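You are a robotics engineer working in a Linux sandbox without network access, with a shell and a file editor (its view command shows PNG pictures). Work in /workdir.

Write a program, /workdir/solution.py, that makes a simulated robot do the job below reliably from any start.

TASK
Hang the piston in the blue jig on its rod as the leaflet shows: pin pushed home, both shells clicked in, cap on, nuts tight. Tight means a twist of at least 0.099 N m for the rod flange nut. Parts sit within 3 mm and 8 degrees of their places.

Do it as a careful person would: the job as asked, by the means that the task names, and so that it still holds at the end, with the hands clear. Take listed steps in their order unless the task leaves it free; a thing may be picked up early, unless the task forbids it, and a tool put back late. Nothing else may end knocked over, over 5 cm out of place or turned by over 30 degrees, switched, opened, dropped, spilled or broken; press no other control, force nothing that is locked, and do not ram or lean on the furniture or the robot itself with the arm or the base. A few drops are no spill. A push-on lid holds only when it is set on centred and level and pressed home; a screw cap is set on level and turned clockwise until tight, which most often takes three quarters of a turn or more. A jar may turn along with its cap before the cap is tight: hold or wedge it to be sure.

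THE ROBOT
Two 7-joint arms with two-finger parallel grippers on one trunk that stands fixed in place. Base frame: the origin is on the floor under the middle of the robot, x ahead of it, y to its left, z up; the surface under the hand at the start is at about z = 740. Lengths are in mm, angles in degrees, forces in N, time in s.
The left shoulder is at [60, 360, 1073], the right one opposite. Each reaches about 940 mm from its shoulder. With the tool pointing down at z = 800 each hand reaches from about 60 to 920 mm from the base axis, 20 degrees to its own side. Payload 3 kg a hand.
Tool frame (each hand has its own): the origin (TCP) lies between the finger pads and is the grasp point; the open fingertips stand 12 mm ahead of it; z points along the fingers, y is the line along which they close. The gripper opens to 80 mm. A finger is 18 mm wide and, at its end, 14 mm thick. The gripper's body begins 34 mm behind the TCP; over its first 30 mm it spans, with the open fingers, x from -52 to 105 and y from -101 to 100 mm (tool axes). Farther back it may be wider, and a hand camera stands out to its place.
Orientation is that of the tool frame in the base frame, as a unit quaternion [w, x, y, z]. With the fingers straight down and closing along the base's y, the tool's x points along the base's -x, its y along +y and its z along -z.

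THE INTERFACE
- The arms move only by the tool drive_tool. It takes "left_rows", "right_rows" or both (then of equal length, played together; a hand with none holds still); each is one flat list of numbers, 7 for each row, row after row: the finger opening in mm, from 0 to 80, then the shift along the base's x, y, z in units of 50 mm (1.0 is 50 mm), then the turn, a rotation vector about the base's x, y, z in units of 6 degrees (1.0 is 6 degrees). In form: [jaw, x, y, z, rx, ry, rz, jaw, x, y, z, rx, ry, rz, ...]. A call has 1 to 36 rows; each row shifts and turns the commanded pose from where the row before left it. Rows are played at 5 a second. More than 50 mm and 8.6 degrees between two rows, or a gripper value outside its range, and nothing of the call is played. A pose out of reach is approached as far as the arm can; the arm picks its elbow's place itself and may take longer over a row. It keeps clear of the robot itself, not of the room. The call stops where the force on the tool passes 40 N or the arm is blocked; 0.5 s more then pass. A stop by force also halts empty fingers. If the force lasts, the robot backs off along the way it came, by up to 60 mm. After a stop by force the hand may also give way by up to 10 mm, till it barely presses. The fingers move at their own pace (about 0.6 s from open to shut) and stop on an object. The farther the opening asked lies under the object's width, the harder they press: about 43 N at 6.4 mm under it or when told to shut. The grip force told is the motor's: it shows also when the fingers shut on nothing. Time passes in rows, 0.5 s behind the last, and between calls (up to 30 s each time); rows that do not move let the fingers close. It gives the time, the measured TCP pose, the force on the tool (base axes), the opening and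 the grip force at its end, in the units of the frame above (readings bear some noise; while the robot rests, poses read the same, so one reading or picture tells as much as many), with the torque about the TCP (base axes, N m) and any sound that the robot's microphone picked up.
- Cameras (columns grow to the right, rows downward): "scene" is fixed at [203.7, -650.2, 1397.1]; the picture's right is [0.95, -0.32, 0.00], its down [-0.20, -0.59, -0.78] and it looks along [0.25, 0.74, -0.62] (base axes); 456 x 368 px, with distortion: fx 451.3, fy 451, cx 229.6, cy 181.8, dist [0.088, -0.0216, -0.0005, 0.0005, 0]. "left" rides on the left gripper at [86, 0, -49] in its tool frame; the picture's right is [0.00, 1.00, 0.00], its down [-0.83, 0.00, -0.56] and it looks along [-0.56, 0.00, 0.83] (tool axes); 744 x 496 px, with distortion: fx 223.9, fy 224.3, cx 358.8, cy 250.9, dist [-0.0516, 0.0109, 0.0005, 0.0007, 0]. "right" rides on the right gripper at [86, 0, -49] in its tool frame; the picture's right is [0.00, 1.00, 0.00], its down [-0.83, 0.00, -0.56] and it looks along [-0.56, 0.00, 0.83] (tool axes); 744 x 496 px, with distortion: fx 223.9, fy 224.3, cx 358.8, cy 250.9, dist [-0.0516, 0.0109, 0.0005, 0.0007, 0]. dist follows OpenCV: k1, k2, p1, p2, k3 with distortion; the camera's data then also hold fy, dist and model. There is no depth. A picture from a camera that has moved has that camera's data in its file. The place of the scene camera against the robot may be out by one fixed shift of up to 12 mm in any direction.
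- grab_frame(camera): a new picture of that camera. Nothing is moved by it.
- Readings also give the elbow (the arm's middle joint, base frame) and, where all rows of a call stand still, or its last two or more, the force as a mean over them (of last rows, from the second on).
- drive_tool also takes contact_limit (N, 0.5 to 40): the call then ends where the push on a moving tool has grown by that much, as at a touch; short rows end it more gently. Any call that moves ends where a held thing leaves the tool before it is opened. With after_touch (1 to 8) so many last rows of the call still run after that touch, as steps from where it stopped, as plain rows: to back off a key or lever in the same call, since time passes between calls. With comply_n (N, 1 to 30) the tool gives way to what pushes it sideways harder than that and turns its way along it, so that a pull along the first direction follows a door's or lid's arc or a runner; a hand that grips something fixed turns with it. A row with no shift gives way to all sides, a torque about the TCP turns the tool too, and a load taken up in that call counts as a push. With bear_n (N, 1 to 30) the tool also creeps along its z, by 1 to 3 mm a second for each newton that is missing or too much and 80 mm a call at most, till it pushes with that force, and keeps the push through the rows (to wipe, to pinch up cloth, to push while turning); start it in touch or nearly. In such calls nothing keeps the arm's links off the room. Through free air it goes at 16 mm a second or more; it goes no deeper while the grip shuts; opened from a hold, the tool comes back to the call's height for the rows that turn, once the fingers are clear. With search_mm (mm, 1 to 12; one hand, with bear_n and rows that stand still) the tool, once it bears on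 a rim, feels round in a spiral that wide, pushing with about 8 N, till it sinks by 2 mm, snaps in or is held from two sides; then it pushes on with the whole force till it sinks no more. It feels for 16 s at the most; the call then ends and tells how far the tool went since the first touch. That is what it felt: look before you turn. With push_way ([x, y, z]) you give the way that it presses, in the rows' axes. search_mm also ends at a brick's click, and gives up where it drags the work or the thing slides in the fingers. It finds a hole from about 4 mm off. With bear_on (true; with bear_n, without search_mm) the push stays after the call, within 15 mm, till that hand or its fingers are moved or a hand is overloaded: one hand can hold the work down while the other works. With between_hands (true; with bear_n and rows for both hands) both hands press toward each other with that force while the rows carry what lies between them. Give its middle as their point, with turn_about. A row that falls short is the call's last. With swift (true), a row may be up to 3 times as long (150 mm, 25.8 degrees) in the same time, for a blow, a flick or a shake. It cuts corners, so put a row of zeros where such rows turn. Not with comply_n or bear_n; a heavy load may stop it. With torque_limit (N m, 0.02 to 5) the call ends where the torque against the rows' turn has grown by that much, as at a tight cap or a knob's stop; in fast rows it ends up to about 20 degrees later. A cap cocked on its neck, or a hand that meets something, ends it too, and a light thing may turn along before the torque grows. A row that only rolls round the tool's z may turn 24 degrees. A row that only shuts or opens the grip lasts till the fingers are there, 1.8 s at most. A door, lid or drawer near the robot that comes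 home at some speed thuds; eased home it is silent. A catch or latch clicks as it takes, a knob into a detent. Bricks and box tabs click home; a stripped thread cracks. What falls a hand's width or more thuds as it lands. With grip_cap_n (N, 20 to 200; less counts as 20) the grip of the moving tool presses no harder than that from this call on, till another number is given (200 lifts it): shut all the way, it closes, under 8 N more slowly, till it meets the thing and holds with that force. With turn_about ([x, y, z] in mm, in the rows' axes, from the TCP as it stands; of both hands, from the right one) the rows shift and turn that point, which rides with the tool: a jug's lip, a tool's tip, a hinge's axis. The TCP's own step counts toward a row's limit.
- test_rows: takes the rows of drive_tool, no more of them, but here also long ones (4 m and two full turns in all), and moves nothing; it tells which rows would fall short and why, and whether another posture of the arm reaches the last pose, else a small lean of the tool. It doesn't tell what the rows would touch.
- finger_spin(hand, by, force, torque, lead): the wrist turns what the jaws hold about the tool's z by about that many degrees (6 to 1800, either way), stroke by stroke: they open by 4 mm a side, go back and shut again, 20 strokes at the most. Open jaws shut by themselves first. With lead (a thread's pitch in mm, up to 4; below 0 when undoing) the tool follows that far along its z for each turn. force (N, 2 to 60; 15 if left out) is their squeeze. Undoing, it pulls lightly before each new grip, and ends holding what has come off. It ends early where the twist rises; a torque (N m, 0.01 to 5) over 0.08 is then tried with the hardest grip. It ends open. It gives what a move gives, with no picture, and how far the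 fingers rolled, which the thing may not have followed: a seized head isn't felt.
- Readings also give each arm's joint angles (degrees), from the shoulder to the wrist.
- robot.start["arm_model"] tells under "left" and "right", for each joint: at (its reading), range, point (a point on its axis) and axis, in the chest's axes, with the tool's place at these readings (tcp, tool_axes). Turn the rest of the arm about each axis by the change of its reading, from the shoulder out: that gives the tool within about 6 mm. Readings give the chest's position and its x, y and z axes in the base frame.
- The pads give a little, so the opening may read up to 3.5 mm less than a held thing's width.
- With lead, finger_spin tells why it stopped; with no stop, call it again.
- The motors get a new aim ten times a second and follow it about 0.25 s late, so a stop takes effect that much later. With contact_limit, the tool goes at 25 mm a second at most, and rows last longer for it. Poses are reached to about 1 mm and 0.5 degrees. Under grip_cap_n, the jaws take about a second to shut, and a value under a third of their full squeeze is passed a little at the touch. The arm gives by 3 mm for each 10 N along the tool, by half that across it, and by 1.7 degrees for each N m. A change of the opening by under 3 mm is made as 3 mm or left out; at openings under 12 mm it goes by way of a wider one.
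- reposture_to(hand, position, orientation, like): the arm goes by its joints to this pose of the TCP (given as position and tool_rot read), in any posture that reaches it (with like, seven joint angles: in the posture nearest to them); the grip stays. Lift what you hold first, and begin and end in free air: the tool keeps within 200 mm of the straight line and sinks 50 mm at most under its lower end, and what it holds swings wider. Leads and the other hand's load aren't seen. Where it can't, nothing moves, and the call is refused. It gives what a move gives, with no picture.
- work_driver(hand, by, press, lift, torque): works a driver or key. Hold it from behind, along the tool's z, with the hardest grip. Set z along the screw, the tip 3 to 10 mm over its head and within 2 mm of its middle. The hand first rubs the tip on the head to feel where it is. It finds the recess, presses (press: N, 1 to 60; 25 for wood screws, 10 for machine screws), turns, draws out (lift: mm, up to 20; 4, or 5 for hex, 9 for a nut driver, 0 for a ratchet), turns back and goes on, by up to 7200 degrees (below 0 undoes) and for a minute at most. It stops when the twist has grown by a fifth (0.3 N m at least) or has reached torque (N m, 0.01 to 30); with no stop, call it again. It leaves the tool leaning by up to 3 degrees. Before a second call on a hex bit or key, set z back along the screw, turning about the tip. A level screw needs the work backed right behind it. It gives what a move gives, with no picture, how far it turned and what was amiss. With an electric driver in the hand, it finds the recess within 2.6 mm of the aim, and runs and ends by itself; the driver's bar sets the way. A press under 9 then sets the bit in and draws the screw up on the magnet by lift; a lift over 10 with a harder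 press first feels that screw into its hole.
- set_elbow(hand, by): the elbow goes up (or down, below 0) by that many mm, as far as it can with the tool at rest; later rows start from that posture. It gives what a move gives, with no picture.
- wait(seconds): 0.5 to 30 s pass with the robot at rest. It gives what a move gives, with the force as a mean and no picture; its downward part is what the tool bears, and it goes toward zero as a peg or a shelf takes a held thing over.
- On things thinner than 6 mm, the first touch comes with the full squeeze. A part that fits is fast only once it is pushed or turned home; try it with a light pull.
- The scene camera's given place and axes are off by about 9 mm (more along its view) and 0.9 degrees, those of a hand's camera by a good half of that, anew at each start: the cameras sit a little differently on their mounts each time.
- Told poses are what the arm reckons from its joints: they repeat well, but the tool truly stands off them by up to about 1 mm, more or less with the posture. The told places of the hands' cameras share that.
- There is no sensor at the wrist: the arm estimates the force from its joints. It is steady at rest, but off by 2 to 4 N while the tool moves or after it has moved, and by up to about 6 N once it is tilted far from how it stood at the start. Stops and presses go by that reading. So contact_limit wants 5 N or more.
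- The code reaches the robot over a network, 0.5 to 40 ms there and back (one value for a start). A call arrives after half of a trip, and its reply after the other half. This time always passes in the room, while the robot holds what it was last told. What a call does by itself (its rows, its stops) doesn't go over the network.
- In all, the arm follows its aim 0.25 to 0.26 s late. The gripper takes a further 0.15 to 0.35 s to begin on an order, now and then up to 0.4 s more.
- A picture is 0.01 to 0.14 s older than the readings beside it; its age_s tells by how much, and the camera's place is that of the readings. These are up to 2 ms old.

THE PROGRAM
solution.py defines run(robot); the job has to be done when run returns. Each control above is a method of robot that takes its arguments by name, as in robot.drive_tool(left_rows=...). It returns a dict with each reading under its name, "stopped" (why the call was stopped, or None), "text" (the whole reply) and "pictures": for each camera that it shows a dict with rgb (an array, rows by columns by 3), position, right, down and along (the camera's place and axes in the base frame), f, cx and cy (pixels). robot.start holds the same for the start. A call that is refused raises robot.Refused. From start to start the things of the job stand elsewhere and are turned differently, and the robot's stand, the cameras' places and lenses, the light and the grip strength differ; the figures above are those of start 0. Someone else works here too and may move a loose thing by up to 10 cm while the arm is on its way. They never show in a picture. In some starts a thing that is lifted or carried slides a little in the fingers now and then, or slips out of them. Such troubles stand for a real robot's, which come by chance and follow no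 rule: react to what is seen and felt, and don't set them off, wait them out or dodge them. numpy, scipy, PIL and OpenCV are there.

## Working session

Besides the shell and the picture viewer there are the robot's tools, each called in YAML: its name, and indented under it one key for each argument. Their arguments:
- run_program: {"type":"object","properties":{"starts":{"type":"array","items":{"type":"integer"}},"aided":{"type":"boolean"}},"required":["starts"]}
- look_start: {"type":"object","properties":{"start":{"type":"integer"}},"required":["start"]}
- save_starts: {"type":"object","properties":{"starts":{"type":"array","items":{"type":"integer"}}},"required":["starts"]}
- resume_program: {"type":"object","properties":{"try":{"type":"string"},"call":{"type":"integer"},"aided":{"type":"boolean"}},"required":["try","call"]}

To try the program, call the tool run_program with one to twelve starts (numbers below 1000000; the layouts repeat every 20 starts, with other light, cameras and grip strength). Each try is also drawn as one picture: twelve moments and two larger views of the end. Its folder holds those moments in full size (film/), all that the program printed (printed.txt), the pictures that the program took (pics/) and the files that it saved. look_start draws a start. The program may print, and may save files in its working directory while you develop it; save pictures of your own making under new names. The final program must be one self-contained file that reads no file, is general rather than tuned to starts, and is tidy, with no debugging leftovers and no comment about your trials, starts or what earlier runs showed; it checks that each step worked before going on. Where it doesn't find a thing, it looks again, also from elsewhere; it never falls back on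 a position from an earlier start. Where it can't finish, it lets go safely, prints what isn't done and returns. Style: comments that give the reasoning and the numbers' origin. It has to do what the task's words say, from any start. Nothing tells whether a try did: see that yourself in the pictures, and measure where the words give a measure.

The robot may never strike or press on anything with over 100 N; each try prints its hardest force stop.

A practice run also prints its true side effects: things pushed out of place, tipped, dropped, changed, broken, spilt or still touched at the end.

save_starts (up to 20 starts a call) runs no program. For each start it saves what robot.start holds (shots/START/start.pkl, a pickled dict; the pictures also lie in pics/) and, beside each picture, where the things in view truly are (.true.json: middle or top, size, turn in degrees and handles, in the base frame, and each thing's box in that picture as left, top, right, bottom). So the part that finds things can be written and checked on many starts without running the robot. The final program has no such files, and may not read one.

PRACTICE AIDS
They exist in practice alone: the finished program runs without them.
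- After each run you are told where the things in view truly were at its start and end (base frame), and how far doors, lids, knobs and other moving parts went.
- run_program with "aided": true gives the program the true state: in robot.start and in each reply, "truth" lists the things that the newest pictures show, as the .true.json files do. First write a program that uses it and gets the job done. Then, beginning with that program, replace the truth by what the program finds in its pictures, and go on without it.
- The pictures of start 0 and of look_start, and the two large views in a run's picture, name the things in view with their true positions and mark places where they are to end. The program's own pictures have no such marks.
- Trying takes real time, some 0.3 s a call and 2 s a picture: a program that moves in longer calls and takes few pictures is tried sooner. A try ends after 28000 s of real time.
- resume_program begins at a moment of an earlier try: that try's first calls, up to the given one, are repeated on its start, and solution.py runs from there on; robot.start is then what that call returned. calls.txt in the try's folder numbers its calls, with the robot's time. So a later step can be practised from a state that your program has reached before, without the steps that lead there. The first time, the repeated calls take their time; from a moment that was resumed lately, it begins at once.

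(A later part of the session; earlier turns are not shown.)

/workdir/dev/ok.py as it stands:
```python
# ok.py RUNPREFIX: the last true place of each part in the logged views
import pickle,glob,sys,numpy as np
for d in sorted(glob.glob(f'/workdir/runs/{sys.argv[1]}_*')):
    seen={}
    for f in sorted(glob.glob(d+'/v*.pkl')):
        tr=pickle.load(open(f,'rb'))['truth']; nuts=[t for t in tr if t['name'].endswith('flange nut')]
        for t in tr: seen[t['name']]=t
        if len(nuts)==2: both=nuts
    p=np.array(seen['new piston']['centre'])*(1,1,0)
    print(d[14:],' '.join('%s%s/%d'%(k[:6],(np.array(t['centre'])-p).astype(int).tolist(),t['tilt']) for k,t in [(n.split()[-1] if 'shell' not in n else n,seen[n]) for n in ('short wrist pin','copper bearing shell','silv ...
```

```bash
cd /workdir && python3 dev/ok.py 049; ls runs | tail -12; wc -l src/*.py; diff -rq src dev/src_bak12
```

```text
049_start104 pin[0,0,783]/90 copper[0,0,884]/0 silver[0,0,906]/180 cap[0,0,909]/180 nut[-2,-30,929]/0 nut[1,30,929]/0
049_start105 pin[0,0,783]/90 copper[-1,0,884]/1 silver[-1,0,906]/179 cap[-1,0,909]/179 nut[-6,-30,929]/1 nut[3,30,929]/1
049_start106 pin[0,0,783]/90 copper[1,0,884]/0 silver[1,0,906]/180 cap[1,0,909]/180 nut[-2,-30,929]/0 nut[4,30,929]/0
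049_start107 pin[1,0,783]/90 copper[1,0,884]/0 silver[1,1,906]/180 cap[1,1,909]/180 nut[3,30,929]/0 nut[-2,-30,929]/0
049_start108 pin[0,0,783]/90 copper[0,0,884]/0 silver[0,0,906]/180 cap[0,0,909]/180 nut[1,30,929]/0 nut[0,-30,929]/0
049_start109 pin[0,0,783]/90 copper[0,0,884]/0 silver[0,0,906]/180 cap[0,0,909]/180 nut[-2,-30,929]/0 nut[2,30,929]/0
049_start110 pin[0,0,783]/90 copper[0,0,884]/0 silver[-1,0,906]/180 cap[-1,0,909]/180 nut[-2,-30,929]/0 nut[1,30,929]/0
049_start111 pin[0,0,783]/90 copper[-2,0,884]/1 silver[-3,0,906]/179 cap[-3,0,909]/179 nut[1,30,929]/1 nut[-8,-30,929]/1
048_start91
048_start97
048_start98
048_start99
049_start104
049_start105
049_start106
049_start107
049_start108
049_start109
049_start110
049_start111
   266 src/a_geom.py
   119 src/b_models.py
   164 src/c_kin.py
   430 src/d_vision.py
   164 src/e_kinds.py
   272 src/f_scene.py
   122 src/g_arm.py
   612 src/h_hands.py
   433 src/i_job.py
  2582 total
```

```bash
cd /workdir && cat src/h_hands.py
```

```text
# ---------------------------------------------------------------------------------------------
# Both arms among the things: getting about, looking, picking up and putting down
# ---------------------------------------------------------------------------------------------

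UP = np.array([0, 0, STAND_OFF])
MARGIN = 18.0       # room kept on long moves, whose exact way is the robot's own choice
CEILING = 1220.0    # at this height the hand is over everything, with whatever it holds

# The jaws may come at a hemmed-in part askew (degrees) and off centre (mm): as they close, they
# push it straight and into their middle.
SQUARE_ON = [(0, 0)]
ANY_WAY = list(product((0, -15, 15, -30, 30), (0, -14, 14, -28, 28)))

Option = namedtuple("Option", "cost arm index tool opened posture")
# What is still to pay from each way of lying; and, for each arm, from each grip by fitting the
# part or by putting it down. `ready` tells of a pose on the bench whether that is the goal.
Route = namedtuple("Route", "to_go finals after ready")


def with_camera_at(point, yaw, tilt):
    """The tool pose that puts the camera there, looking `tilt` more steeply than 56 degrees."""
    return pose(point) @ rz(yaw) @ ry(tilt) @ DOWN @ shift(-86, 0, 49)


def raised(T, z):
    return shift(0, 0, max(z - T[2, 3], 0)) @ T


def room_asked(clearance):
    """The room asked of a short move: 8 mm, or nearly what there is at its ends."""
    return np.clip(clearance - 1, 0, 8)


class Hands:
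    def __init__(self, robot, scene):
        readings, self.sounds = dict(robot.start), []
        self.arms = [Arm(robot, side, readings, self.sounds) for side in ("left", "right")]
        self.scene = scene
        self.chosen, self.failed = None, []     # options that led to a setback are shunned

    # ----- choosing among tool poses -----

    def either(self, costs=0):
        """The same costs for both arms."""
        return dict.fromkeys(self.arms, costs)

    def postures(self, chain, room, tools, way):
        """For each pose, a posture with room for the wrist, also backing off, and its strain."""
        easiest, reached = chain.reach(tools)
        postures, strain = easiest.copy(), np.full(len(tools), np.inf)
        # Another angle of the last joint swings the wrist round the tool, out of something's way.
        for swing in (0, 25, -25, 50, -50):
            i = np.flatnonzero(np.isfinite(reached) & np.isinf(strain))
            if len(i):
                back = tools[i] @ shift(0, 0, -STAND_OFF)
                q, free = chain.inverse(tools[i], easiest[i] + swing * np.eye(7)[6],
                                        15 * bool(swing), ease=False, joints=6)
                behind, backs = chain.inverse(back, q, 8, ease=False)
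                above, rises = chain.inverse(pose(UP) @ back, behind, 8, ease=False)
                leaves = chain.inverse(pose(way * (1, 1, 0) + UP) @ tools[i], q, 8, ease=False)[1]
                free &= backs & rises & leaves & (chain.strain(q)[0] < UTMOST)
                for posture in (q, behind, above):
                    free &= room.for_balls(*chain.balls(posture)) > 10
                cost = (2 * chain.strain(q)[0] + chain.strain(above)[0]) / 3 + abs(swing) / 20
                postures[i], strain[i] = q, np.where(free, cost, np.inf)
        return postures, strain

    def efforts(self, arms, room, tools, shut, opened, way=UP):
        """For each arm, how hard it is to work at each pose (inf: impossible), and the postures.

        The hand needs room there, back along its z, along `way`, and up from the ends of both.
        """
        shut, opened = (np.broadcast_to(x, len(tools)) for x in (shut, opened))
        clear = np.where(hand_height(tools, opened) - room.floor >= TIGHTEST, FAR, 0)
        back = tools @ shift(0, 0, -STAND_OFF)
        tests = [(tools, STAND_OFF), (pose(way / 2) @ tools, 0)] + [
            (shift(0, 0, h) @ end, 0) for end in (pose(way) @ tools, back)
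            for h in (0, 30, 60, 100, 150)]
        for poses, swept in tests:
            i = np.flatnonzero(clear >= TIGHTEST)
            clear[i] = np.minimum(clear[i], room.for_hand(poses[i], shut[i], opened[i], swept))
        result = {}
        for arm in arms:
            cost, postures = np.full(len(tools), np.inf), np.zeros((len(tools), 7))
            # Far over on the other side an arm would meet the parked one.
            i = np.flatnonzero((clear >= TIGHTEST) & (arm.sign * tools[:, 1, 3] > -230))
            if len(i):
                postures[i], strain = self.postures(arm.chain, room, tools[i], way)
                cost[i] = strain + 5 * np.exp(-clear[i] / 5)
            for failure in self.failed:
                if failure.arm is arm:
                    cost += [3 * (np.max(gap(T, failure.tool)) < 10) for T in tools]
            result[arm] = cost, postures
        return result

    def easiest(self, room, tools, costs, shut, opened, way=UP):
        """The cheapest option, or None. `costs` has each pose's own cost for each arm."""
        shut, opened = (np.broadcast_to(x, len(tools)) for x in (shut, opened))
        costs = {arm: np.broadcast_to(cost, len(tools)) + 0.4 * arm.parked
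                 for arm, cost in costs.items()}
        untried, best = np.min(list(costs.values()), 0), None
        untried[hand_height(tools, opened) - room.floor < TIGHTEST] = np.inf
        while untried.min() + 1 < (best.cost if best else np.inf):
            i = np.flatnonzero(untried < untried.min() + 2)
            untried[i] = np.inf
            for arm, (effort, postures) in self.efforts(costs, room, tools[i], shut[i], opened[i],
                                                        way).items():
                total = effort + costs[arm][i]
                k = total.argmin()
                if total[k] < (best.cost if best else np.inf):
                    best = Option(total[k], arm, i[k], tools[i[k]], opened[i[k]], postures[k])
        return best

    def choose(self, purpose, *arguments):
        self.chosen = self.easiest(*arguments)
        if self.chosen is None:
            raise Setback(f"there is no room to {purpose}")
        return self.chosen

    # ----- getting about -----

    def rings(self, start, end):
        """Ways round the jig between two points, each by three more."""
        centre, line = self.scene.beside_jig(0, 0), np.linspace(start, end, 11)
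        out, back = unit((line[[2, 8]] - centre) * (1, 1, 0))
        return [np.c_[(centre + radius * np.array([out, side * unit(out + back), back]))[:, :2],
                      line[::5, 2]] for radius in (120, 160, 200, 240) for side in (1, -1)]

    def hop(self, arm, goal, posture):
        """Go straight if the goal is near, else up, across by the joints, and down again."""
        room, start, chain = self.scene.room(), arm.aim, arm.chain
        levels = np.arange(min(start[2, 3], goal[2, 3], CEILING - 1), CEILING, 25)
        ups, overs = (np.array([raised(T, z) for z in levels]) for T in (start, goal))
        q_ups, up = chain.inverse(ups, np.tile(arm.joints, (len(levels), 1)), 25, ease=False)
        q_overs, over = chain.inverse(overs, np.tile(posture, (len(levels), 1)), 25, ease=False)
        ends = arm.clearance(room, np.array([start, goal]))
        wrist = room.for_balls(*chain.balls(np.linspace(arm.joints, q_overs[0], 6)))
        if (np.abs(q_overs[0] - arm.joints).max() < 35 and wrist.min() > room_asked(wrist[0])
                and arm.clearance(room, between(start, goal)) > room_asked(ends)):
            arm.glide(goal)
            return True

        def hazard(way):
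            k, vias = way
            corners = np.vstack([ups[k, :3, 3], *vias, overs[k, :3, 3]])
            points = np.vstack(np.linspace(corners[:-1], corners[1:], 5))
            return self.scene.risk(points) + (norm(np.diff(corners, axis=0)).sum()
                                              + 50 * k + 50 * len(vias)) / 15000

        ways = [(k, []) for k in np.flatnonzero(up & over)]
        if arm.part:    # is kept low where the bench ends, and rather taken round the jig than over
            ways += [(k, ring) for k, _ in ways[:8]
                     for ring in self.rings(ups[k, :3, 3], overs[k, :3, 3])]
            ways.sort(key=hazard)
        for k, vias in ways:
            knots = np.linspace(q_ups[k], q_overs[k], len(vias))
            if len(vias):
                tools = chain.forward(knots)[0]
                tools[:, :3, 3] = vias
                if arm.clearance(room, np.array([ups[k], *tools, overs[k]])) < MARGIN:
                    continue
                knots, there = chain.inverse(tools, knots, 25, ease=False)
                if not there.all():
                    continue
            knots = [q_ups[k], *knots, q_overs[k]]
            stops = np.array(knots[:1] + [q for a, b in zip(knots, knots[1:])
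                                          for q in chain.course(a, b)[1:]])
            q = np.vstack([spaced(a, b, 4) for a, b in zip(stops, stops[1:])])
            if (room.for_balls(*chain.balls(q)).min() > 10
                    and arm.clearance(room, chain.forward(q)[0]) > MARGIN):
                if ups[k][2, 3] > start[2, 3]:
                    arm.glide(ups[k])
                    if np.abs(arm.joints - q_ups[k]).max() > 15:    # it picked another elbow
                        return self.hop(arm, goal, posture)
                tools = [*chain.forward(stops)[0][1:-1], overs[k]]
                if not all(arm.swing(tool, q) for tool, q in zip(tools, stops[1:])):
                    # With its elbow swung far out the robot finds few ways by the joints.
                    arm.call("set_elbow", hand=arm.side, by=100)
                    return False
                if overs[k][2, 3] > goal[2, 3]:
                    arm.glide(goal)
                return True
        return False

    def travel(self, arm, goal, posture=None):
        """Bring the arm to a free pose; the other one makes way."""
        for other in self.arms:
            if other is not arm:
                self.park(other)
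        self.move(arm, goal, posture)
        arm.parked = False

    def doorstep(self, arm, T, posture):
        """A pose and posture beside T from which the arm can rise over everything, or None."""
        room, chain = self.scene.room(), arm.chain
        steps = np.array([shift(x, y, z) @ T for r in (70, 140) for z in (0, 40)
                          for x, y in circle(r, n=8)])
        tops = np.array([raised(step, room.floor + OVER_ALL) for step in steps])
        q, there = chain.inverse(steps, np.tile(posture, (len(steps), 1)), 25, ease=False)
        q_tops, rises = chain.inverse(tops, q, 25, ease=False)
        least = room_asked(arm.clearance(room, T[None]))
        for k in np.argsort(chain.strain(q)[0] + chain.strain(q_tops)[0]):
            tools = np.vstack([between(T, steps[k]), between(steps[k], tops[k], 25)])
            if (there[k] and rises[k] and arm.clearance(room, tools) > least
                    and room.for_balls(*chain.balls(np.linspace(posture, q[k], 6))).min() > 8):
                return steps[k], q[k]
        return None

    def move(self, arm, goal, posture=None):
        """Hop there; else by way of a pose in the open, with a step aside at either end."""
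        arm.parked = False
        if posture is None:
            posture = arm.chain.reach(goal[None])[0][0]
        if self.hop(arm, goal, posture):
            return
        neutral = shift(420, arm.sign * 200, 1080) @ DOWN
        in_the_open = neutral, arm.chain.reach(neutral[None])[0][0]
        if not self.hop(arm, *in_the_open) and (out := self.doorstep(arm, arm.aim, arm.joints)):
            arm.glide(out[0])
            self.hop(arm, *in_the_open)
        if not self.hop(arm, goal, posture):
            door = self.doorstep(arm, goal, posture)
            if not (door and self.hop(arm, *door)):
                raise Setback(f"there is no clear way for the {arm.side} arm")
            arm.glide(goal)

    def spread(self, arm, opening):
        """Set the jaws of an empty hand; from higher up, if they would meet something here."""
        room, (shut, opened) = self.scene.room(), sorted((arm.width, opening))
        for _ in range(3):
            tool = arm.aim[None]
            if room.for_hand(tool, shut, opened)[0] <= room_asked(arm.clearance(room, tool)):
                arm.glide(pose(UP / 2) @ arm.aim)
        arm.set_jaw(opening)

    def park(self, arm):
        if not arm.parked:
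            self.move(arm, shift(300, arm.sign * 660, 990) @ DOWN)
            arm.parked = True

    # ----- looking -----

    def inspect(self, arm, near, posture, point):
        """Come to the pose by way of two that see the point from beside and from straight above.

        Returns the pictures from these poses, as far as there is room for them.
        """
        room, stops = self.scene.room(), []
        camera = near @ inv(arm.tool_in_camera)
        sides = [pose(point) @ rz(a) @ pose(-point) for a in (40, -40, 25, -25)]
        overs = [pose((point - camera[:3, 3]) * (share, share, 0)) for share in (1, 0.7)]
        slanted = angle(camera[:3, 3] - point, UP) > 25 and angle(camera[:3, 2], -UP) < 42
        for moves in [sides] + [overs] * (slanted and not arm.part):
            tools = np.array([shift(0, 0, h) @ move @ near for h in (10, 35, 70) for move in moves])
            q, there = arm.chain.inverse(tools, np.tile(posture, (len(tools), 1)), 25, ease=False)
            there &= room.for_balls(*arm.chain.balls(q)) > 10
            # With joints near their ends, or an elbow nearly straight, the arm would fall short.
            there &= (arm.chain.strain(q)[0] < UTMOST) & (q[:, 3] > 40)
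            stops += islice((stop for stop in zip(tools[there], q[there]) if arm.clearance(
                room, between(pose(4 * UP) @ stop[0], stop[0], 25)) > 10), 1)
        views = []
        for stop in (*stops, (near, posture)):
            self.travel(arm, *stop)
            views.append(arm.look())
        return views

    def survey(self):
        """Pictures of the whole work place, five with each hand, from over the tallest things."""
        views, room = [], self.scene.room()
        for arm, dy in zip(self.arms, (0, -60)):    # more of the parts lie to the right
            self.spread(arm, 80)
            for x, y, z, yaw, tilt in ((-110, 50, 280, 0, 20), (-110, 200, 280, 0, 20),
                                       (20, 210, 280, -60, 20), (20, 70, 290, -110, 25),
                                       (-20, 110, 280, -30, 0)):
                point = self.scene.beside_jig(x, arm.sign * y + dy, z)
                tool = with_camera_at(point, arm.sign * yaw, tilt)
                # A far pose is drawn in till the arm can rise from it with its elbow still bent.
                tools = np.array([shift(-back, 0, 0) @ tool for back in range(0, 300, 20)])
                postures, strain = arm.chain.reach(pose(2 * UP) @ tools)
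                free = np.isfinite(strain) & (room.for_hand(tools, 80, 80) > 5)
< truncated lines 283-331 >
...  look(point, 60, body)
        part.body = finds[max(finds)]
        if part.lost_over_seat and part.seat.hides:
            part.body = part.seat.landings(part)[0]
        if part.body is None:
            scene.decoys.clear()
            raise Setback(f"the {part.name} was not found")

    def confirm(self, part, views):
        """Find the part again in near pictures; someone may have moved it by up to 100 mm."""
        body, locate = part.body, partial(self.scene.locate, part, views, part.middle)
        if not locate((25, 25)) and locate((130, 130)) < SURE:
            part.body = body
            self.scene.disbelieve(part)
            raise Setback(f"the {part.name} is no longer where it was seen")

    def check_grip(self, arm, views):
        """Fit the held part anew, and tell whether it is seen to hang in a way that the pads allow.

        Only a clearly better fit shows that it slid between them.
        """
        part = arm.part
        body, screens = part.body, self.scene.bodies(part.body)
        loose = Body(body.solid, body.T, SLID, pivot=body.pivot, held=True)
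        slides = [(x, 0, z, 0, 0, 0) for r in (3.5, 7) for x, z in arc(r, 0, 135, 4)]
        swings = [(0, 0, 0, 0, a, 0) for a in (10, 20)]
        slid = refit(loose, views, screens, slides + swings, rounds=3)
        stayed = refit(body, views, screens)
        if slid.score > max(stayed.score + (0.15 if slid.score > SURE else 0.25), DOUBTFUL):
            part.body = slid
        elif stayed.score > DOUBTFUL:
            part.body = stayed
        if part.kind is CAP_KIND:
            body, part.body = part.body, right_way_up(part.body, views, screens)
            if part.body is not body:
                raise Setback("the cap is held the other way up")
        return max(slid.score, stayed.score) > 0.8 * DOUBTFUL     # the fingers hide much of it

    # ----- picking up and putting down -----

    def best_grip(self, part, T, route, ways=SQUARE_ON, stay=None, room=None):
        """The cheapest way to take the part from the pose T; better still near the pose `stay`."""
        kind, room = part.kind, room or self.scene.room(part.body)
        itself = Room(-np.inf, [Body(part.solid, T)])
        skin = apply(T, part.solid.skin[::3])
        onward = {arm: np.minimum(route.finals[arm], route.after) for arm in self.arms}
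        usable = np.isfinite(np.min(list(onward.values()), 0)) & kind.off_bench(
            shift(0, 0, -room.floor) @ T, kind.slack)
        choices = []
        for k, (askew, off) in product(np.flatnonzero(usable), ways):
            square = T @ kind.grips[k]
            tool = pose(square[:3, 3], rz(askew) @ square) @ shift(0, off, 0)
            opened = kind.width[k] + kind.slack[k] + 2 * abs(off) + abs(askew) / 3
            extra = 0
            if askew or off:
                pushed = apply(tool @ inv(square), skin)
                # A shell's thin end would be pushed aside, or stay askew between the pads; and
                # its round back is squeezed out of jaws that come far askew.
                if (kind is SHELL_KIND and (kind.final[k] or abs(askew) > 15) or opened > 80
                        or itself.for_hand(tool[None], opened, opened, STAND_OFF)[0] < 3
                        or room.tree.query(pushed, distance_upper_bound=3)[0].min() < 3):
                    continue
                extra = 3 + (abs(askew) + abs(off)) / 8
            choices.append((k, tool, opened, MOVE + kind.cost[k] + extra))
        if not choices:
            return None
        index, tools, opened, cost = map(np.array, zip(*choices))
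        costs = {arm: cost + onward[arm][index] for arm in self.arms}
        if stay:
            costs[stay.arm] -= [1.5 * (np.max(gap(tool, stay.tool)) < 14) for tool in tools]
        option = self.easiest(room, tools, costs, kind.width[index], opened)
        return option and option._replace(index=index[option.index])

    def approach(self, part, route):
        """Stand off the part, ready to grip it, if there is room; near pictures may change that."""
        if self.best_grip(part, part.body.T, route, ANY_WAY) is None:
            self.confirm(part, self.look_around(part.middle))
        before = None
        for _ in range(4):
            option = self.chosen = self.best_grip(part, part.body.T, route, ANY_WAY, before)
            if option is None:
                return None
            self.spread(option.arm, option.opened)
            if before and before.arm is option.arm and np.max(gap(option.tool, before.tool)) < 15:
                return option
            before, stand_off = option, option.tool @ shift(0, 0, -STAND_OFF)
            self.confirm(part, self.inspect(option.arm, stand_off, option.posture, part.middle))
        if part.body.score < SURE:
            self.scene.disbelieve(part)
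        raise Setback(f"the pictures of the {part.name} disagree")

    def drag(self, part, route):
        """Draw a part that cannot be gripped along the bench, under one open fingertip."""
        T, room = part.body.T, self.scene.room(part.body)
        skin = apply(T, part.solid.skin)
        # The finger has to bear over what the part stands on, or that would only rock.
        plan = (skin @ part.body.frame)[:, :2]
        foot = plan[skin[:, 2] < skin[:, 2].min() + 1]
        top = skin[((plan > foot.min(0) - 2) & (plan < foot.max(0) + 2)).all(1)]
        top, points = top[top[:, 2] > top[:, 2].max() - 1], []
        while len(top):
            patch = norm(top - top[0]) < 16
            points.append(top[patch].mean(0))
            top = top[~patch]
        # A leaning finger bears with the lower edge of its tip, whose middle is 47 mm off the TCP.
        tools = np.array([pose(point) @ rz(yaw) @ ry(180 + lean)
                          @ shift(7 * np.sign(lean), side, -12.2 - 0.03 * abs(lean))
                          for point in points for yaw in range(0, 360, 20)
                          for lean in (0, -18, 18, 35) for side in (-47, 47)])
        costs = np.repeat(norm(np.array(points) - part.middle) / 20, len(tools) // len(points))
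        least = min(room.tree.query(skin)[0].min(), 3) - 0.5

        def hardship(way):
            then, end = self.best_grip(part, pose(way) @ T, route), part.middle + way
            if then:
                return then.cost + norm(way) / 30
            return 300 + 200 * sum(norm(end - p) < 40 for p in part.hemmed_in) - room.tree.query(
                end + UP)[0]

        ways = [way for length in (60, 110) for way in np.c_[circle(length, n=16), np.zeros(16)]
                if self.scene.to_edge(part.middle + way) > 42
                and room.tree.query(skin + spaced(0 * way, way, 6)[:, None])[0].min() > least]
        for way in sorted(ways, key=hardship):
            option = self.easiest(room, tools, self.either(costs), 80, 80, way)
            if option:
                break
        else:
            raise Setback(f"there is no room to take the {part.name}")
        self.chosen, arm, before = option, option.arm, part.middle
        part.hemmed_in.append(before)
        self.spread(arm, 80)
        stand_off = option.tool @ shift(0, 0, -STAND_OFF)
        self.confirm(part, self.inspect(arm, stand_off, option.posture, before))
        if norm(part.middle - before) < 6:
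            goal = pose(part.middle - before) @ option.tool
            arm.way_out = stand_off
            # The arm gives by 3 mm for 10 N, so it is sent well under the part's top.
            if arm.creep(shift(0, 0, 3) @ goal) or arm.creep(shift(0, 0, -9) @ goal, step=1):
                part.lose(pose(way))
                arm.way_out = pose(way + UP) @ goal
                arm.line(pose(way) @ arm.aim, 5, bear_n=5, push_way=[0, 0, -1])
            arm.withdraw()

    def pick(self, part, option):
        arm, width = option.arm, part.kind.width[option.index]
        arm.way_out = option.tool @ shift(0, 0, -STAND_OFF)
        arm.glide(arm.way_out)
        arm.creep(option.tool)
        # Should this grip fail, the part has to be found afresh.
        doubtful, part.body.score = part.body.score < DOUBTFUL + 0.03, 0.0
        part.misses += 1
        if gap(arm.tool, option.tool)[0] > 3:
            raise Setback(f"the fingers met something on their way to the {part.name}")
        arm.set_jaw(0)
        # The pads give, so the opening may read up to 3.5 mm less than the part's width.
        if not max(width - 4, 0.4) < arm.width < width + 2.5:
            if doubtful and arm.width < 1:
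                self.scene.disbelieve(part)
            arm.set_jaw(option.opened)
            raise Setback(f"the fingers missed the {part.name}")
        # The closing pads have centred and squared the part; the rest of the miss stays.
        grip = part.kind.grips[option.index]
        miss = inv(arm.tool) @ part.body.T @ grip
        held = shift(miss[0, 3], 0, miss[2, 3]) @ ry(turn_of(miss)[1]) @ inv(grip)
        # How high and how level it lay is known better than where it lay along the pads.
        level = ry(np.degrees(np.arctan2(arm.tool[2, 0], arm.tool[2, 2])))
        prior = HELD if part.body.prior[2] < 1 else SLID
        part.body = Body(part.solid, held, prior, level, grip[:3, 3], held=True)
        arm.part, arm.grip, arm.held_width, part.misses = part, grip, arm.width, 0
        arm.way_out = pose(UP) @ arm.aim
        arm.withdraw()

    def spots(self, part, near):
        """Free places on the bench, the roomy and near ones first."""
        grid = np.array([self.scene.beside_jig(x, y) for x in range(-170, 111, 20)
                         for y in range(-290, 216, 20)])
        points = self.scene.room().points
        free = cKDTree(points[:, :2]).query(grid[:, :2])[0]
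        free -= part.solid.radius
        cost = norm((grid - near)[:, :2]) / 150 + 4 * np.exp(-free / 35)
        cost[free < 15] = np.inf
        while np.isfinite(cost.min()):
            spot = grid[cost.argmin()]
            cost[norm(grid - spot) < 55] = np.inf
            yield spot

    def peril(self, arm, room, goal, posture):
        """About the risk of carrying the held part there, as low as the turning hand allows."""
        tools = arm.chain.forward(np.linspace(arm.joints, posture, 9))[0]
        tools[:, :3, 3] = np.linspace(arm.aim[:3, 3], goal[:3, 3], 9)
        for _ in range(5):
            if arm.clearance(room, tools) > MARGIN:
                break
            tools[:, 2, 3] += 40
        return self.scene.risk(tools[:, :3, 3])

    def plan_drop(self, arm, route):
        """Where and how to let the held part go, so that it can be taken well from there."""
        part, room, best = arm.part, self.scene.room(), None
        opened = arm.width + LET_GO
        ways = [(route.to_go[k] + cost, T @ twin, rest, height)
                for k, rest in enumerate(part.kind.rests) for T, height, cost in rest.drops
                for twin in part.kind.twins]
        over_bench = hand_height(np.array([way[1] for way in ways]) @ inv(part.body.T), opened)
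        # A part that has slid in the fingers may have to be let go a little over the bench.
        lifts = np.maximum(TIGHTEST + 0.1 - over_bench, 0)
        costs = np.array([way[0] for way in ways]) + 4 * np.maximum(lifts - 2, 0)
        for way in np.argsort(costs)[:4]:
            _, T, rest, height = ways[way]
            for count, spot in enumerate(islice(self.spots(part, arm.tool[:3, 3]), 10)):
                if best and best[0] < costs[way] + 4 + 0.7 * count:
                    break
                places = np.array([pose(spot) @ rz(yaw) for yaw in range(0, 360, 20)])
                poses = places @ shift(0, 0, lifts[way]) @ T
                tools = poses @ inv(part.body.T)
                effort, postures = self.efforts([arm], room, tools, arm.width, opened)[arm]
                for k in np.flatnonzero(np.isfinite(effort)):
                    effort[k] += 25 * self.peril(arm, room, pose(UP) @ tools[k], postures[k])
                for k in np.argsort(effort)[:min(5, np.isfinite(effort).sum())]:
                    lies = places[k] @ rest.T
                    then = None if route.ready(lies) else self.best_grip(part, lies, route)
                    total = effort[k] + 0.3 * count + costs[way] - ways[way][0] + (
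                        0 if route.ready(lies) else then.cost if then else 100)
                    if not best or total < best[0]:
                        option = Option(total, arm, k, tools[k], opened, postures[k])
                        best = total, option, poses[k], part.lying(lies, rest.prior), height
        if not best:
            raise Setback(f"there is no room to put the {part.name} down")
        return best[1:]

    def put_down(self, arm):
        part = arm.part
        self.chosen, drop, lying, height = self.plan_drop(arm, part.route)
        self.travel(arm, pose(UP) @ self.chosen.tool, self.chosen.posture)
        self.check_grip(arm, [arm.look()])
        goal = drop @ inv(part.body.T)
        arm.way_out = pose(UP) @ goal
        arm.glide(pose(UP * 0.6) @ goal)
        # A part that is to stand on the bench is taken 4 mm on, slowly, till it is felt to.
        if not arm.creep(shift(0, 0, 0 if height else 4) @ goal) and not height:
            arm.creep(shift(0, 0, -4) @ goal, step=1)
        self.let_go(arm, lying)

    def let_go(self, arm, body):
        arm.part.body, arm.part = body, None
        arm.set_jaw(arm.width + LET_GO)
        arm.way_out = arm.aim @ shift(0, 0, -STAND_OFF)
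        arm.withdraw()

    def fetch(self, part, route, done):
        """Shift and turn the part till `done` says so, or an arm holds it by a grip to fit it."""
        part.route = route
        for _ in range(8):
            if part.body is None:
                with self.scene.minding(part):
                    self.find(part)
            if done():
                return None
            option = self.approach(part, route)
            if done():
                return None
            if option is None or part.misses >= 3:      # elsewhere there are other grips
                part.misses = 0
                self.drag(part, route)
                continue
            self.pick(part, option)
            if route.finals[option.arm][option.index] < route.after[option.index]:
                return option.arm
            self.put_down(option.arm)
        raise Setback(f"the {part.name} would not lie as it should")

    def lay_out(self, part, to_go, after, ready):
        """Shift and turn the part till `ready` holds of its pose on the bench."""
        never = self.either(np.full(len(after), np.inf))
        self.fetch(part, Route(to_go, never, after, ready), lambda: ready(part.body.T))

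    def recover(self):
        """Get the hands free and empty, should a setback have left them otherwise."""
        for arm in self.arms:
            arm.withdraw()
            if arm.part:
                self.put_down(arm)
```

```bash
cd /workdir && cat src/i_job.py
```

```text
# ---------------------------------------------------------------------------------------------
# The job
# ---------------------------------------------------------------------------------------------

TRIES = 12          # for each step
PITCH = 1.25        # of the studs' M8 thread
THREAD = 7.0        # a nut slips over the stud's end till it is this far over the cap
TORQUE = 0.125      # N m: a quarter over the 0.099 asked for, as the wrist's reading is rough
BIG_END = shift(0, 0, ROD_LENGTH)
HOLLOW = 11.2       # this deep in a shell, the corners of shut fingertips are 4 mm over it
# The pin is home 2 mm inside the boss. With the jaws 28 mm open, the edge of one finger's tip fits
# into the bore. In these poses (in the piston's frame) it is still 5 mm short of home.
PUSH_OPENING, PUSH_SHORT = 28, 5
PUSHES = np.array([shift(-PIN_LENGTH / 2 - PUSH_SHORT, 0, 0) @ ry(lean) @ TIP_EDGE
                   @ shift(0, side * (PUSH_OPENING / 2 + 6.5), 0)
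                   for lean in (153, 148) for side in (1, -1)])
# The holes take a miss of about 0.6 mm. They are felt for on a golden spiral, out to 3.2 mm.
SPIRAL = np.vstack([arc(0.5 * np.sqrt(k), 137.5 * k, 0, 1) for k in range(1, 42)])


class Seat:
    """A part's place: its pose T in the frame of a host, and the way out of it from there.

    Along that way the part meets a rim at `rim` if it is off centre; it is fed in down to
    `stop`, and is in from `enough`. From the rim it is tried again at the shifts `tries`. Once
    it is let go it lies in one of the poses `lies` (from its place), most likely the first. In a
    seat that `hides` it, it is hard to see but can be felt.
    """

    def __init__(self, host, T, rim, stop, enough, way=(0, 0, 1), tries=SPIRAL,
                 lies=(np.eye(4),), hides=False):
        self.host, self.T, self.rim, self.stop, self.enough = host, T, rim, stop, enough
        self.own_way, self.free = np.array(way, float), rim + 12
        self.lies, self.hides = lies, hides
        across = np.eye(3)[self.own_way == 0]
        self.tries = np.vstack([(0, 0), *tries]) @ across

    @property
    def way(self):
        return (self.host.T @ self.T)[:3, :3] @ self.own_way

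    def at(self, distance):
        return pose(self.way * distance) @ self.host.T @ self.T

    def landings(self, part):
        return [Body(part.solid, self.at(0) @ T, SEATED, self.at(0)) for T in self.lies]

    def holds(self, part):
        if part.body is None or part.body.held:
            return False
        off = inv(self.at(0)) @ part.body.T
        out = off[:3, 3] @ self.own_way
        tilt = min(angle(off[:3, :3] @ twin[:3, :3] @ self.own_way, self.own_way)
                   for twin in part.kind.twins)
        return norm(off[:3, 3] - out * self.own_way) < 4 and out < self.enough + 2 and tilt < 15


class Job:
    def __init__(self, robot):
        self.rod, self.cap = Part("rod", ROD_KIND), Part("cap", CAP_KIND)
        self.pin = Part("pin", PIN_KIND)
        self.copper = Part("copper shell", SHELL_KIND, copper=True)
        self.silver = Part("silver shell", SHELL_KIND, copper=False)
        self.nuts = [Part("first nut", NUT_KIND), Part("second nut", NUT_KIND)]
        # Large parts are looked for first, since their edges would mislead the search for small.
        self.scene = Scene([self.rod, self.cap, self.pin, self.copper, self.silver, *self.nuts])
        self.hands = Hands(robot, self.scene)
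        self.rolled = dict.fromkeys(self.nuts, 0.0)     # how far each nut has been turned
        self.steps = [
            ("find the jig and the parts", self.look_over),
            ("move the parts that lie close to the jig", self.make_room),
            ("stand the rod in the piston", self.fit_rod),
            ("push the pin home", self.fit_pin),
            ("click the copper shell into the rod", self.fit_copper),
            ("click the silver shell into the cap", self.fit_silver),
            ("put the cap on", self.fit_cap),
            ("tighten the first nut", partial(self.fit_nut, self.nuts[0], -STUD_Y)),
            ("turn the piston square again", self.square_up),
            ("tighten the second nut", partial(self.fit_nut, self.nuts[1], STUD_Y)),
            ("turn the piston square again", self.square_up),
            ("take the hands clear", self.stand_back),
        ]

    def run(self):
        for k, (_, step) in enumerate(self.steps):
            if not self.attempt(step):
                self.attempt(self.stand_back)
                print("Not done:", "; ".join(name for name, _ in self.steps[k:-1]) or "hands clear")
                return
        print("Done: pin home, both shells clicked in, cap on, both nuts tight.")

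    def attempt(self, step, tries=None):
        hands = self.hands
        hands.chosen, hands.failed = None, []
        hands.sounds.clear()
        for _ in range(tries or TRIES):
            try:
                hands.recover()
                step()
                return True
            except Setback as setback:
                print(f"Setback: {setback}")
                if hands.chosen:
                    hands.failed.append(hands.chosen)
        return False

    # ----- what all parts have in common -----

    def route_to(self, part, seat):
        """What it costs to reach the seat with each grip and arm, and so from each way of lying."""
        kind, finals, lowest = part.kind, {}, max(seat.stop, 0)
        i = np.flatnonzero(kind.final)
        efforts = self.hands.efforts(self.hands.arms, self.scene.room(part.body),
                                     seat.at(lowest) @ kind.grips[i], kind.width[i],
                                     kind.width[i] + LET_GO, seat.way * (seat.free - lowest))
        for arm, (effort, _) in efforts.items():
            costs = np.full(len(kind.grips), np.inf)
            costs[i] = effort
            finals[arm] = kind.any_twin(costs)
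        to_go, after = kind.route(np.min(list(finals.values()), 0))
        if not np.isfinite(to_go).any():
            self.hands.failed.clear()
            raise Setback(f"there is no room to fit the {part.name}")
        return Route(to_go, finals, after, lambda T: False)

    def sight(self, host, views):
        """Fit the host anew, from the posture in which the hand will work on it."""
        loose, screens = host is self.cap.body, self.scene.bodies(host)
        if host.solid is PISTON:    # little of it shows behind the hand, so the jig has to help
            jig, bore = self.scene.fixed["jig"], (0, 0, BORE_HEIGHT)
            both = Body(JIG.joined(PISTON, bore), jig.T, (1, 1, 0.3, 0.01, 0.01, 0.3))
            host.T = pose(apply(refit(both, views, self.scene.bodies(host, jig)).T, bore), host.T)
        found = refit(host, views, screens, NUDGES[:3] * loose)
        if found.score < SURE:      # between the posts the work can turn by 5 degrees either way
            nudges = [(0, 0, 0, 0, 0, a) for a in (5, 10)] + ASIDE * (host.solid is not PISTON)
            turned = refit(host, views, screens, nudges, rounds=2)
            if turned.score > min(found.score + 0.1, SURE):
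                found = turned
        if found.score > DOUBTFUL:
            host.T = found.T
        elif loose:
            self.cap.lose()
            raise Setback("the cap is not where it was left")
        elif found.score < DOUBTFUL / 2:
            raise Setback("the work does not stand in the jig as it did")

    def bring(self, part, seat):
        """Bring the part into its seat. Returns the arm that holds it (None if it lay there)."""
        hands = self.hands
        part.seat = seat
        if seat.holds(part):
            return None
        arm = hands.fetch(part, self.route_to(part, seat), lambda: seat.holds(part))
        if arm is None:
            return None
        twins, lowest = part.kind.twins, max(seat.stop, 0)
        option = hands.choose(f"fit the {part.name}", self.scene.room(),
                              seat.at(lowest) @ twins @ arm.grip, {arm: 0}, arm.width,
                              arm.width + LET_GO, seat.way * (seat.free - lowest))

        def tool_at(distance):
            return seat.at(distance) @ twins[option.index] @ inv(part.body.T)

        views = hands.inspect(arm, tool_at(seat.free), option.posture, seat.at(seat.rim)[:3, 3])
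        if not hands.check_grip(arm, views):
            raise Setback(f"the {part.name} hangs askew in the fingers")
        self.sight(seat.host, views)
        arm.way_out = tool_at(seat.free)
        arm.glide(arm.way_out)
        sag = 0
        for aside in seat.tries @ seat.at(0)[:3, :3].T:
            arm.creep(pose(aside) @ tool_at(seat.rim + 3))
            # The arm stops 0.25 s late: slowly over the rim, lest the part turn in the fingers.
            if not arm.creep(pose(aside) @ tool_at(max(seat.rim - 9, seat.stop)), 6, step=0.7):
                arm.creep(pose(aside) @ tool_at(seat.stop), step=2.5)
            out = (arm.tool[:3, 3] - tool_at(0)[:3, 3]) @ seat.way
            # A stop short of the rim shows that the part hangs that much lower in the fingers.
            sag = np.clip(out - seat.rim, sag, 2)
            if out < seat.enough + sag:
                return arm
        raise Setback(f"the {part.name} would not go in")

    def place(self, part, seat):
        """Bring the part into its seat and leave it there."""
        arm = self.bring(part, seat)
        if arm:
            self.hands.let_go(arm, seat.landings(part)[0])
        return arm

    def bear_on(self, purpose, host, tools, opening, way, without=None):
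        """Bring an empty hand, seeing the host on the way, to `way` off one of these tool poses.

        The poses are in the host's frame. Returns the arm, that pose in the base frame, and the
        pictures.
        """
        option = self.hands.choose(purpose, self.scene.room(without), host.T @ np.array(tools),
                                   self.hands.either(), opening, opening, way)
        arm = option.arm
        self.hands.spread(arm, opening)
        views = self.hands.inspect(arm, pose(way) @ option.tool, option.posture, option.tool[:3, 3])
        self.sight(host, views)
        goal = host.T @ tools[option.index]
        arm.way_out = pose(way) @ goal
        arm.glide(arm.way_out)
        return arm, goal, views

    # ----- the steps -----

    def look_over(self):
        scene, hands = self.scene, self.hands
        for arm in hands.arms:
            arm.glide(raised(arm.aim, scene.floor + 70))
            arm.set_jaw(80)
            arm.mount.T = mount_from_pads(arm.look())
        for arm, y in zip(hands.arms * 2, (80, -80, 280, -280)):
            hands.travel(arm, with_camera_at((520, y, 1170), 0, 20))
            if scene.find_jig(arm.look()):
                views = hands.survey()
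                if scene.calibrate(views):
                    scene.take_stock(views)
                    return
        raise Setback("the jig was not found")

    def make_room(self):
        """Move the parts that the standing rod would hem in, or that bar the way to the pin."""
        scene, hands = self.scene, self.hands
        fixed, piston = list(scene.fixed.values()), scene.fixed["piston"]
        later = Room(scene.floor, [Body(ROD.joined(CAP, BIG_END[:3, 3]), piston.T), *fixed])

        def move(part):
            def ready(T):
                room = Room(scene.floor, [Body(part.solid, T), *fixed])
                return hands.best_grip(part, T, route, ANY_WAY, room=later) and hands.easiest(
                    room, piston.T @ PUSHES, hands.either(), PUSH_OPENING, PUSH_OPENING,
                    np.array([-35, 0, 0]))

            finals = np.where(part.kind.final, 0, np.inf)
            to_go, after = part.kind.route(finals)
            route = Route(to_go, hands.either(finals), after, None)
            hands.lay_out(part, to_go, after, ready)

        for part in scene.loose:
            if part.body and part is not self.rod:
                # A part that stays where it is gets another chance when its turn comes.
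                self.attempt(partial(move, part), tries=6)

    def fit_rod(self):
        # The small end comes to stand on the piston's floor, its bore 0.5 mm under the piston's.
        piston = self.scene.fixed["piston"]
        # Between the bosses it has only 0.4 mm of play either way, so the tries lie close.
        tries = [(side * x, 0) for x in np.arange(0.35, 4, 0.35) for side in (1, -1)]
        arm = self.place(self.rod, Seat(piston, shift(0, 0, -0.5), rim=29, stop=-4, enough=2.5,
                                        tries=tries))
        rod = Body(ROD, piston.T, (1, 1, 0.3, 0.3, 0.3, 2), piston.T, BIG_END[:3, 3])
        screens = self.scene.bodies(self.rod.body)
        if arm and refit(rod, [arm.look()], screens, ASIDE, rounds=2).score < DOUBTFUL:
            self.rod.lose()
            raise Setback("the rod does not stand in the piston")
        self.scene.loose.remove(self.rod)
        self.scene.fixed["rod"] = rod

    def fit_pin(self):
        # The fingers can carry the pin to 21 mm from home, where it is well into the small end.
        piston = self.scene.fixed["piston"]
        seat = Seat(piston, np.eye(4), rim=58, stop=21, enough=25, way=(-1, 0, 0),
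                    lies=[shift(-out, 0, 0) for out in (21, 28, 35, 42)])
        self.place(self.pin, seat)
        arm, goal, _ = self.bear_on("push the pin", piston, PUSHES, PUSH_OPENING, seat.way * 35,
                                    self.pin.body)
        for force in (12, 25):
            arm.creep(pose(-seat.way * (PUSH_SHORT + 6)) @ goal, force, step=2)
            left = (arm.tool[:3, 3] - goal[:3, 3]) @ seat.way + PUSH_SHORT
            if left < 1.5:
                break
        arm.withdraw()
        if left > 2.5:
            raise Setback("the pin sticks")
        self.scene.loose.remove(self.pin)

    def press_tools(self, T):
        """Shut fingertips in a shell's hollow: upright, or tilted to pass under the studs."""
        tools = [DOWN @ shift(0, 0, -12.2)] + [
            shift(2, 0, 0) @ ry(-130) @ TIP_EDGE @ rz(camera) for camera in (0, 180)]
        return np.array([T @ shift(0, 0, -HOLLOW) @ rz(side) @ tool
                         for side in (0, 180) for tool in tools])

    def shell_seat(self, host, T, rim):
        # The shell is let go 7.3 mm high, with the fingertips 1 mm over the joint face.
        lies = [shift(x, 0, 1) @ rx(roll) for x in (0, 4, -4) for roll in (0, 22, -22, 45, -45)]
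        return Seat(host, T, rim, stop=SHELL_OVERLAP + 1.8, enough=11.5, tries=circle(1.5, n=4),
                    lies=lies, hides=True)

    def clicked(self):
        return any("snap" in sound for sound in self.hands.sounds)

    def press(self, shell, seat, forces):
        arm, goal, views = self.bear_on(f"press the {shell.name}", seat.host,
                                        self.press_tools(seat.T), 0, UP, shell.body)
        # A shell that lies rolled or askew jams. So the fingertips, spread to cover both its ends,
        # first feel whether one stands over the joint face; the pictures then tell which.
        arm.set_jaw(19)
        arm.creep(shift(0, 0, HOLLOW + 1) @ goal, 6, step=1.5)
        if arm.tool[2, 3] - goal[2, 3] > HOLLOW + 4:
            rolled = [body for body, T in zip(seat.landings(shell), seat.lies) if T[2, 2] < 1]
            screens = self.scene.bodies(shell.body)
            shell.body = max((settle(body, views, screens) for body in rolled),
                             key=lambda body: body.score)
        else:
            shell.body = seat.landings(shell)[0]
            arm.glide(shift(0, 0, HOLLOW + 6) @ goal)
            arm.set_jaw(0)
            for force in forces:
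                if not self.clicked():
                    arm.creep(shift(0, 0, -22) @ goal, force, step=2)
        arm.withdraw()

    def line_up(self, shell, seat):
        """Shut the pads on the faces of the bore, which pushes back a shell that stands out."""
        tools = [seat.T @ twin @ grip.T for twin in HALF_TURN
                 for grip in grips((0, 18, -3), "x", [180, 210, 240, 255, 270], 7, 22)]
        arm, goal, _ = self.bear_on(f"line the {shell.name} up", seat.host, tools, 54, UP,
                                    shell.body)
        if not arm.creep(goal):
            arm.set_jaw(0)
            arm.set_jaw(34)
        arm.withdraw()

    def click_in(self, shell, seat):
        if not self.clicked():
            self.place(shell, seat)
            self.press(shell, seat, (12, 22, 30))
        if not self.clicked():
            self.line_up(shell, seat)
            self.press(shell, seat, (12, 24, 30, 36))
        if not self.clicked():
            if seat.holds(shell):
                shell.lose()
            raise Setback(f"the {shell.name} did not click")
        self.scene.loose.remove(shell)

    def fit_copper(self):
        rod = self.scene.fixed["rod"]
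        self.click_in(self.copper, self.shell_seat(rod, BIG_END, rim=STUD_LENGTH + 10))
        rod.solid = rod.solid.joined(SHELL, BIG_END[:3, 3])

    def fit_silver(self):
        cap, hands = self.cap, self.hands

        def ready(T):
            """The cap lies bore up on the bench, with room to lay the shell in and to press it."""
            if T[2, 2] > -0.995 or T[2, 3] > self.scene.floor + CAP_HEIGHT + 2:
                return False
            room = self.scene.room(cap.body, self.silver.body)
            laying = shift(0, 0, SHELL_OVERLAP + 2) @ T @ rx(180) @ SHELL_KIND.grips[:4]
            options = [hands.easiest(room, tools, hands.either(), 0, 30)
                       for tools in (laying, self.press_tools(T @ rx(180)))]
            return all(option and option.cost < 4.5 for option in options)

        hands.lay_out(cap, *CAP_KIND.route(np.inf, home=BORE_UP), ready)
        self.click_in(self.silver, self.shell_seat(cap.body, rx(180), rim=SADDLE))
        cap.solid = cap.body.solid = CAP.joined(shell_solid(-1))

    def fit_cap(self):
        rod = self.scene.fixed["rod"]
        self.place(self.cap, Seat(rod, BIG_END, rim=STUD_LENGTH, stop=-4, enough=2.5))
        self.scene.loose.remove(self.cap)
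        rod.solid = rod.solid.joined(self.cap.solid, BIG_END[:3, 3])

    def fit_nut(self, nut, y):
        rod = self.scene.fixed["rod"]
        T = BIG_END @ shift(0, y, CAP_HEIGHT)
        seat = Seat(rod, T, rim=STUD_LENGTH - CAP_HEIGHT, stop=3, enough=8.8,
                    lies=[shift(0, 0, z) for z in (THREAD, THREAD / 2, 0)], hides=True)
        tools = T @ NUT_KIND.grips[NUT_KIND.final]

        def height():
            """The tool's height over its last place: 1 mm more, to keep the tips off the cap."""
            return shift(0, 0, max(THREAD - self.rolled[nut] * PITCH / 360, 1))

        arm = self.bring(nut, seat)
        if arm:
            self.rolled[nut], nut.body, arm.part = 0.0, seat.landings(nut)[0], None
        else:
            arm, goal, _ = self.bear_on("turn the nut", rod, height() @ tools, 24, UP / 2, nut.body)
            arm.creep(goal)
        # The tool does not follow the thread well by itself, so it is set lower between turns.
        for _ in range(8):
            stopped = arm.call("finger_spin", hand=arm.side, by=600, torque=TORQUE, lead=PITCH)
            self.rolled[nut] += arm.readings.pop("fingers rolled", 0)
            arm.aim, arm.jaw = arm.tool, arm.width
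            gone = arm.width < 18       # the jaws end 8 mm wider than what they held
            if stopped or gone:
                break
            arm.creep(shift(0, 0, (rod.T @ height() @ tools[0] - arm.aim)[2, 3]) @ arm.aim)
        arm.set_jaw(24)
        arm.way_out = pose(UP) @ arm.aim
        arm.withdraw()
        if gone or not stopped:
            nut.lose()
        # A twist that rises before four fifths of the thread are run down is not the seat's.
        run_down = self.rolled[nut] * PITCH / 360 >= 0.8 * THREAD
        if gone or "torque asked for" not in stopped or not run_down:
            raise Setback(f"the {nut.name} is not tight ({stopped[:80]})")
        self.scene.loose.remove(nut)
        rod.solid = rod.solid.joined(NUT, T[:3, 3])

    def square_up(self):
        """Tightening turns the work till the rod meets the posts. Flat pads turn it back."""
        rod, jig = self.scene.fixed["rod"], self.scene.fixed["jig"]
        tools = [BIG_END @ shift(0, 0, CAP_HEIGHT + 3) @ rz(side) @ DOWN for side in (90, -90)]
        arm, goal, _ = self.bear_on("turn the piston back", rod, tools, 40, UP)
        back = rz(-turn_of(inv(jig.T) @ rod.T)[2])
        goal = pose(goal[:3, 3], back @ goal)
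        if arm.creep(goal):
            raise Setback("the fingers met the cap")
        arm.set_jaw(0)
        width = arm.width
        arm.set_jaw(40)
        arm.withdraw()
        if not 19 < width < 23.5:       # the cap is 22 mm thick
            raise Setback("the cap's back did not lie flat between the fingers")
        rod.T = rod.T @ back

    def stand_back(self):
        for arm in self.hands.arms:
            if not arm.parked:      # 190 mm over the tops of the studs, and to one side
                self.hands.move(arm, shift(400, arm.sign * 260, 1135) @ DOWN)


def run(robot):
    Job(robot).run()
```

```bash
cd /workdir && for s in 108 111; do echo == $s; cat runs/049_start$s/printed.txt; done; cat dev/mk.sh
```

```text
== 108
Setback: the second nut is not tight (the grip shut on nothing)
Done: pin home, both shells clicked in, cap on, both nuts tight.
calls 543 views 92 time 1168 cpu 260
== 111
Setback: the copper shell is no longer where it was seen
Setback: the rod would not go in
Setback: the copper shell slipped out of the fingers
Done: pin home, both shells clicked in, cap on, both nuts tight.
calls 633 views 101 time 1358 cpu 340
#!/bin/bash
# mk.sh [python lines to append]   -> dev build;  mk.sh final -> clean build
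cd /workdir
if [ "$1" = final ]; then cat src/*.py > solution.py; else cat src/*.py dev/wrap.py > solution.py; printf "$1\n" >> solution.py; fi
python3 -c "import py_compile; py_compile.compile('solution.py',doraise=True)" && python3 -m pyflakes solution.py 2>/dev/null | head
```

```bash
cd /workdir && grep -n "PRINT\|===" runs/049_start108/log.txt | tail; grep -n "finger_spin" runs/049_start108/log.txt | cut -c1-330
```

```text
356:=== fit_cap
426:=== fit_nut
469:=== square_up
485:=== fit_nut
553:PRINT Setback: the second nut is not tight (the grip shut on nothing)
554:=== fit_nut
674:=== square_up
689:=== stand_back
693:PRINT Done: pin home, both shells clicked in, cap on, both nuts tight.
694:PRINT calls 543 views 92 time 1168 cpu 260
```

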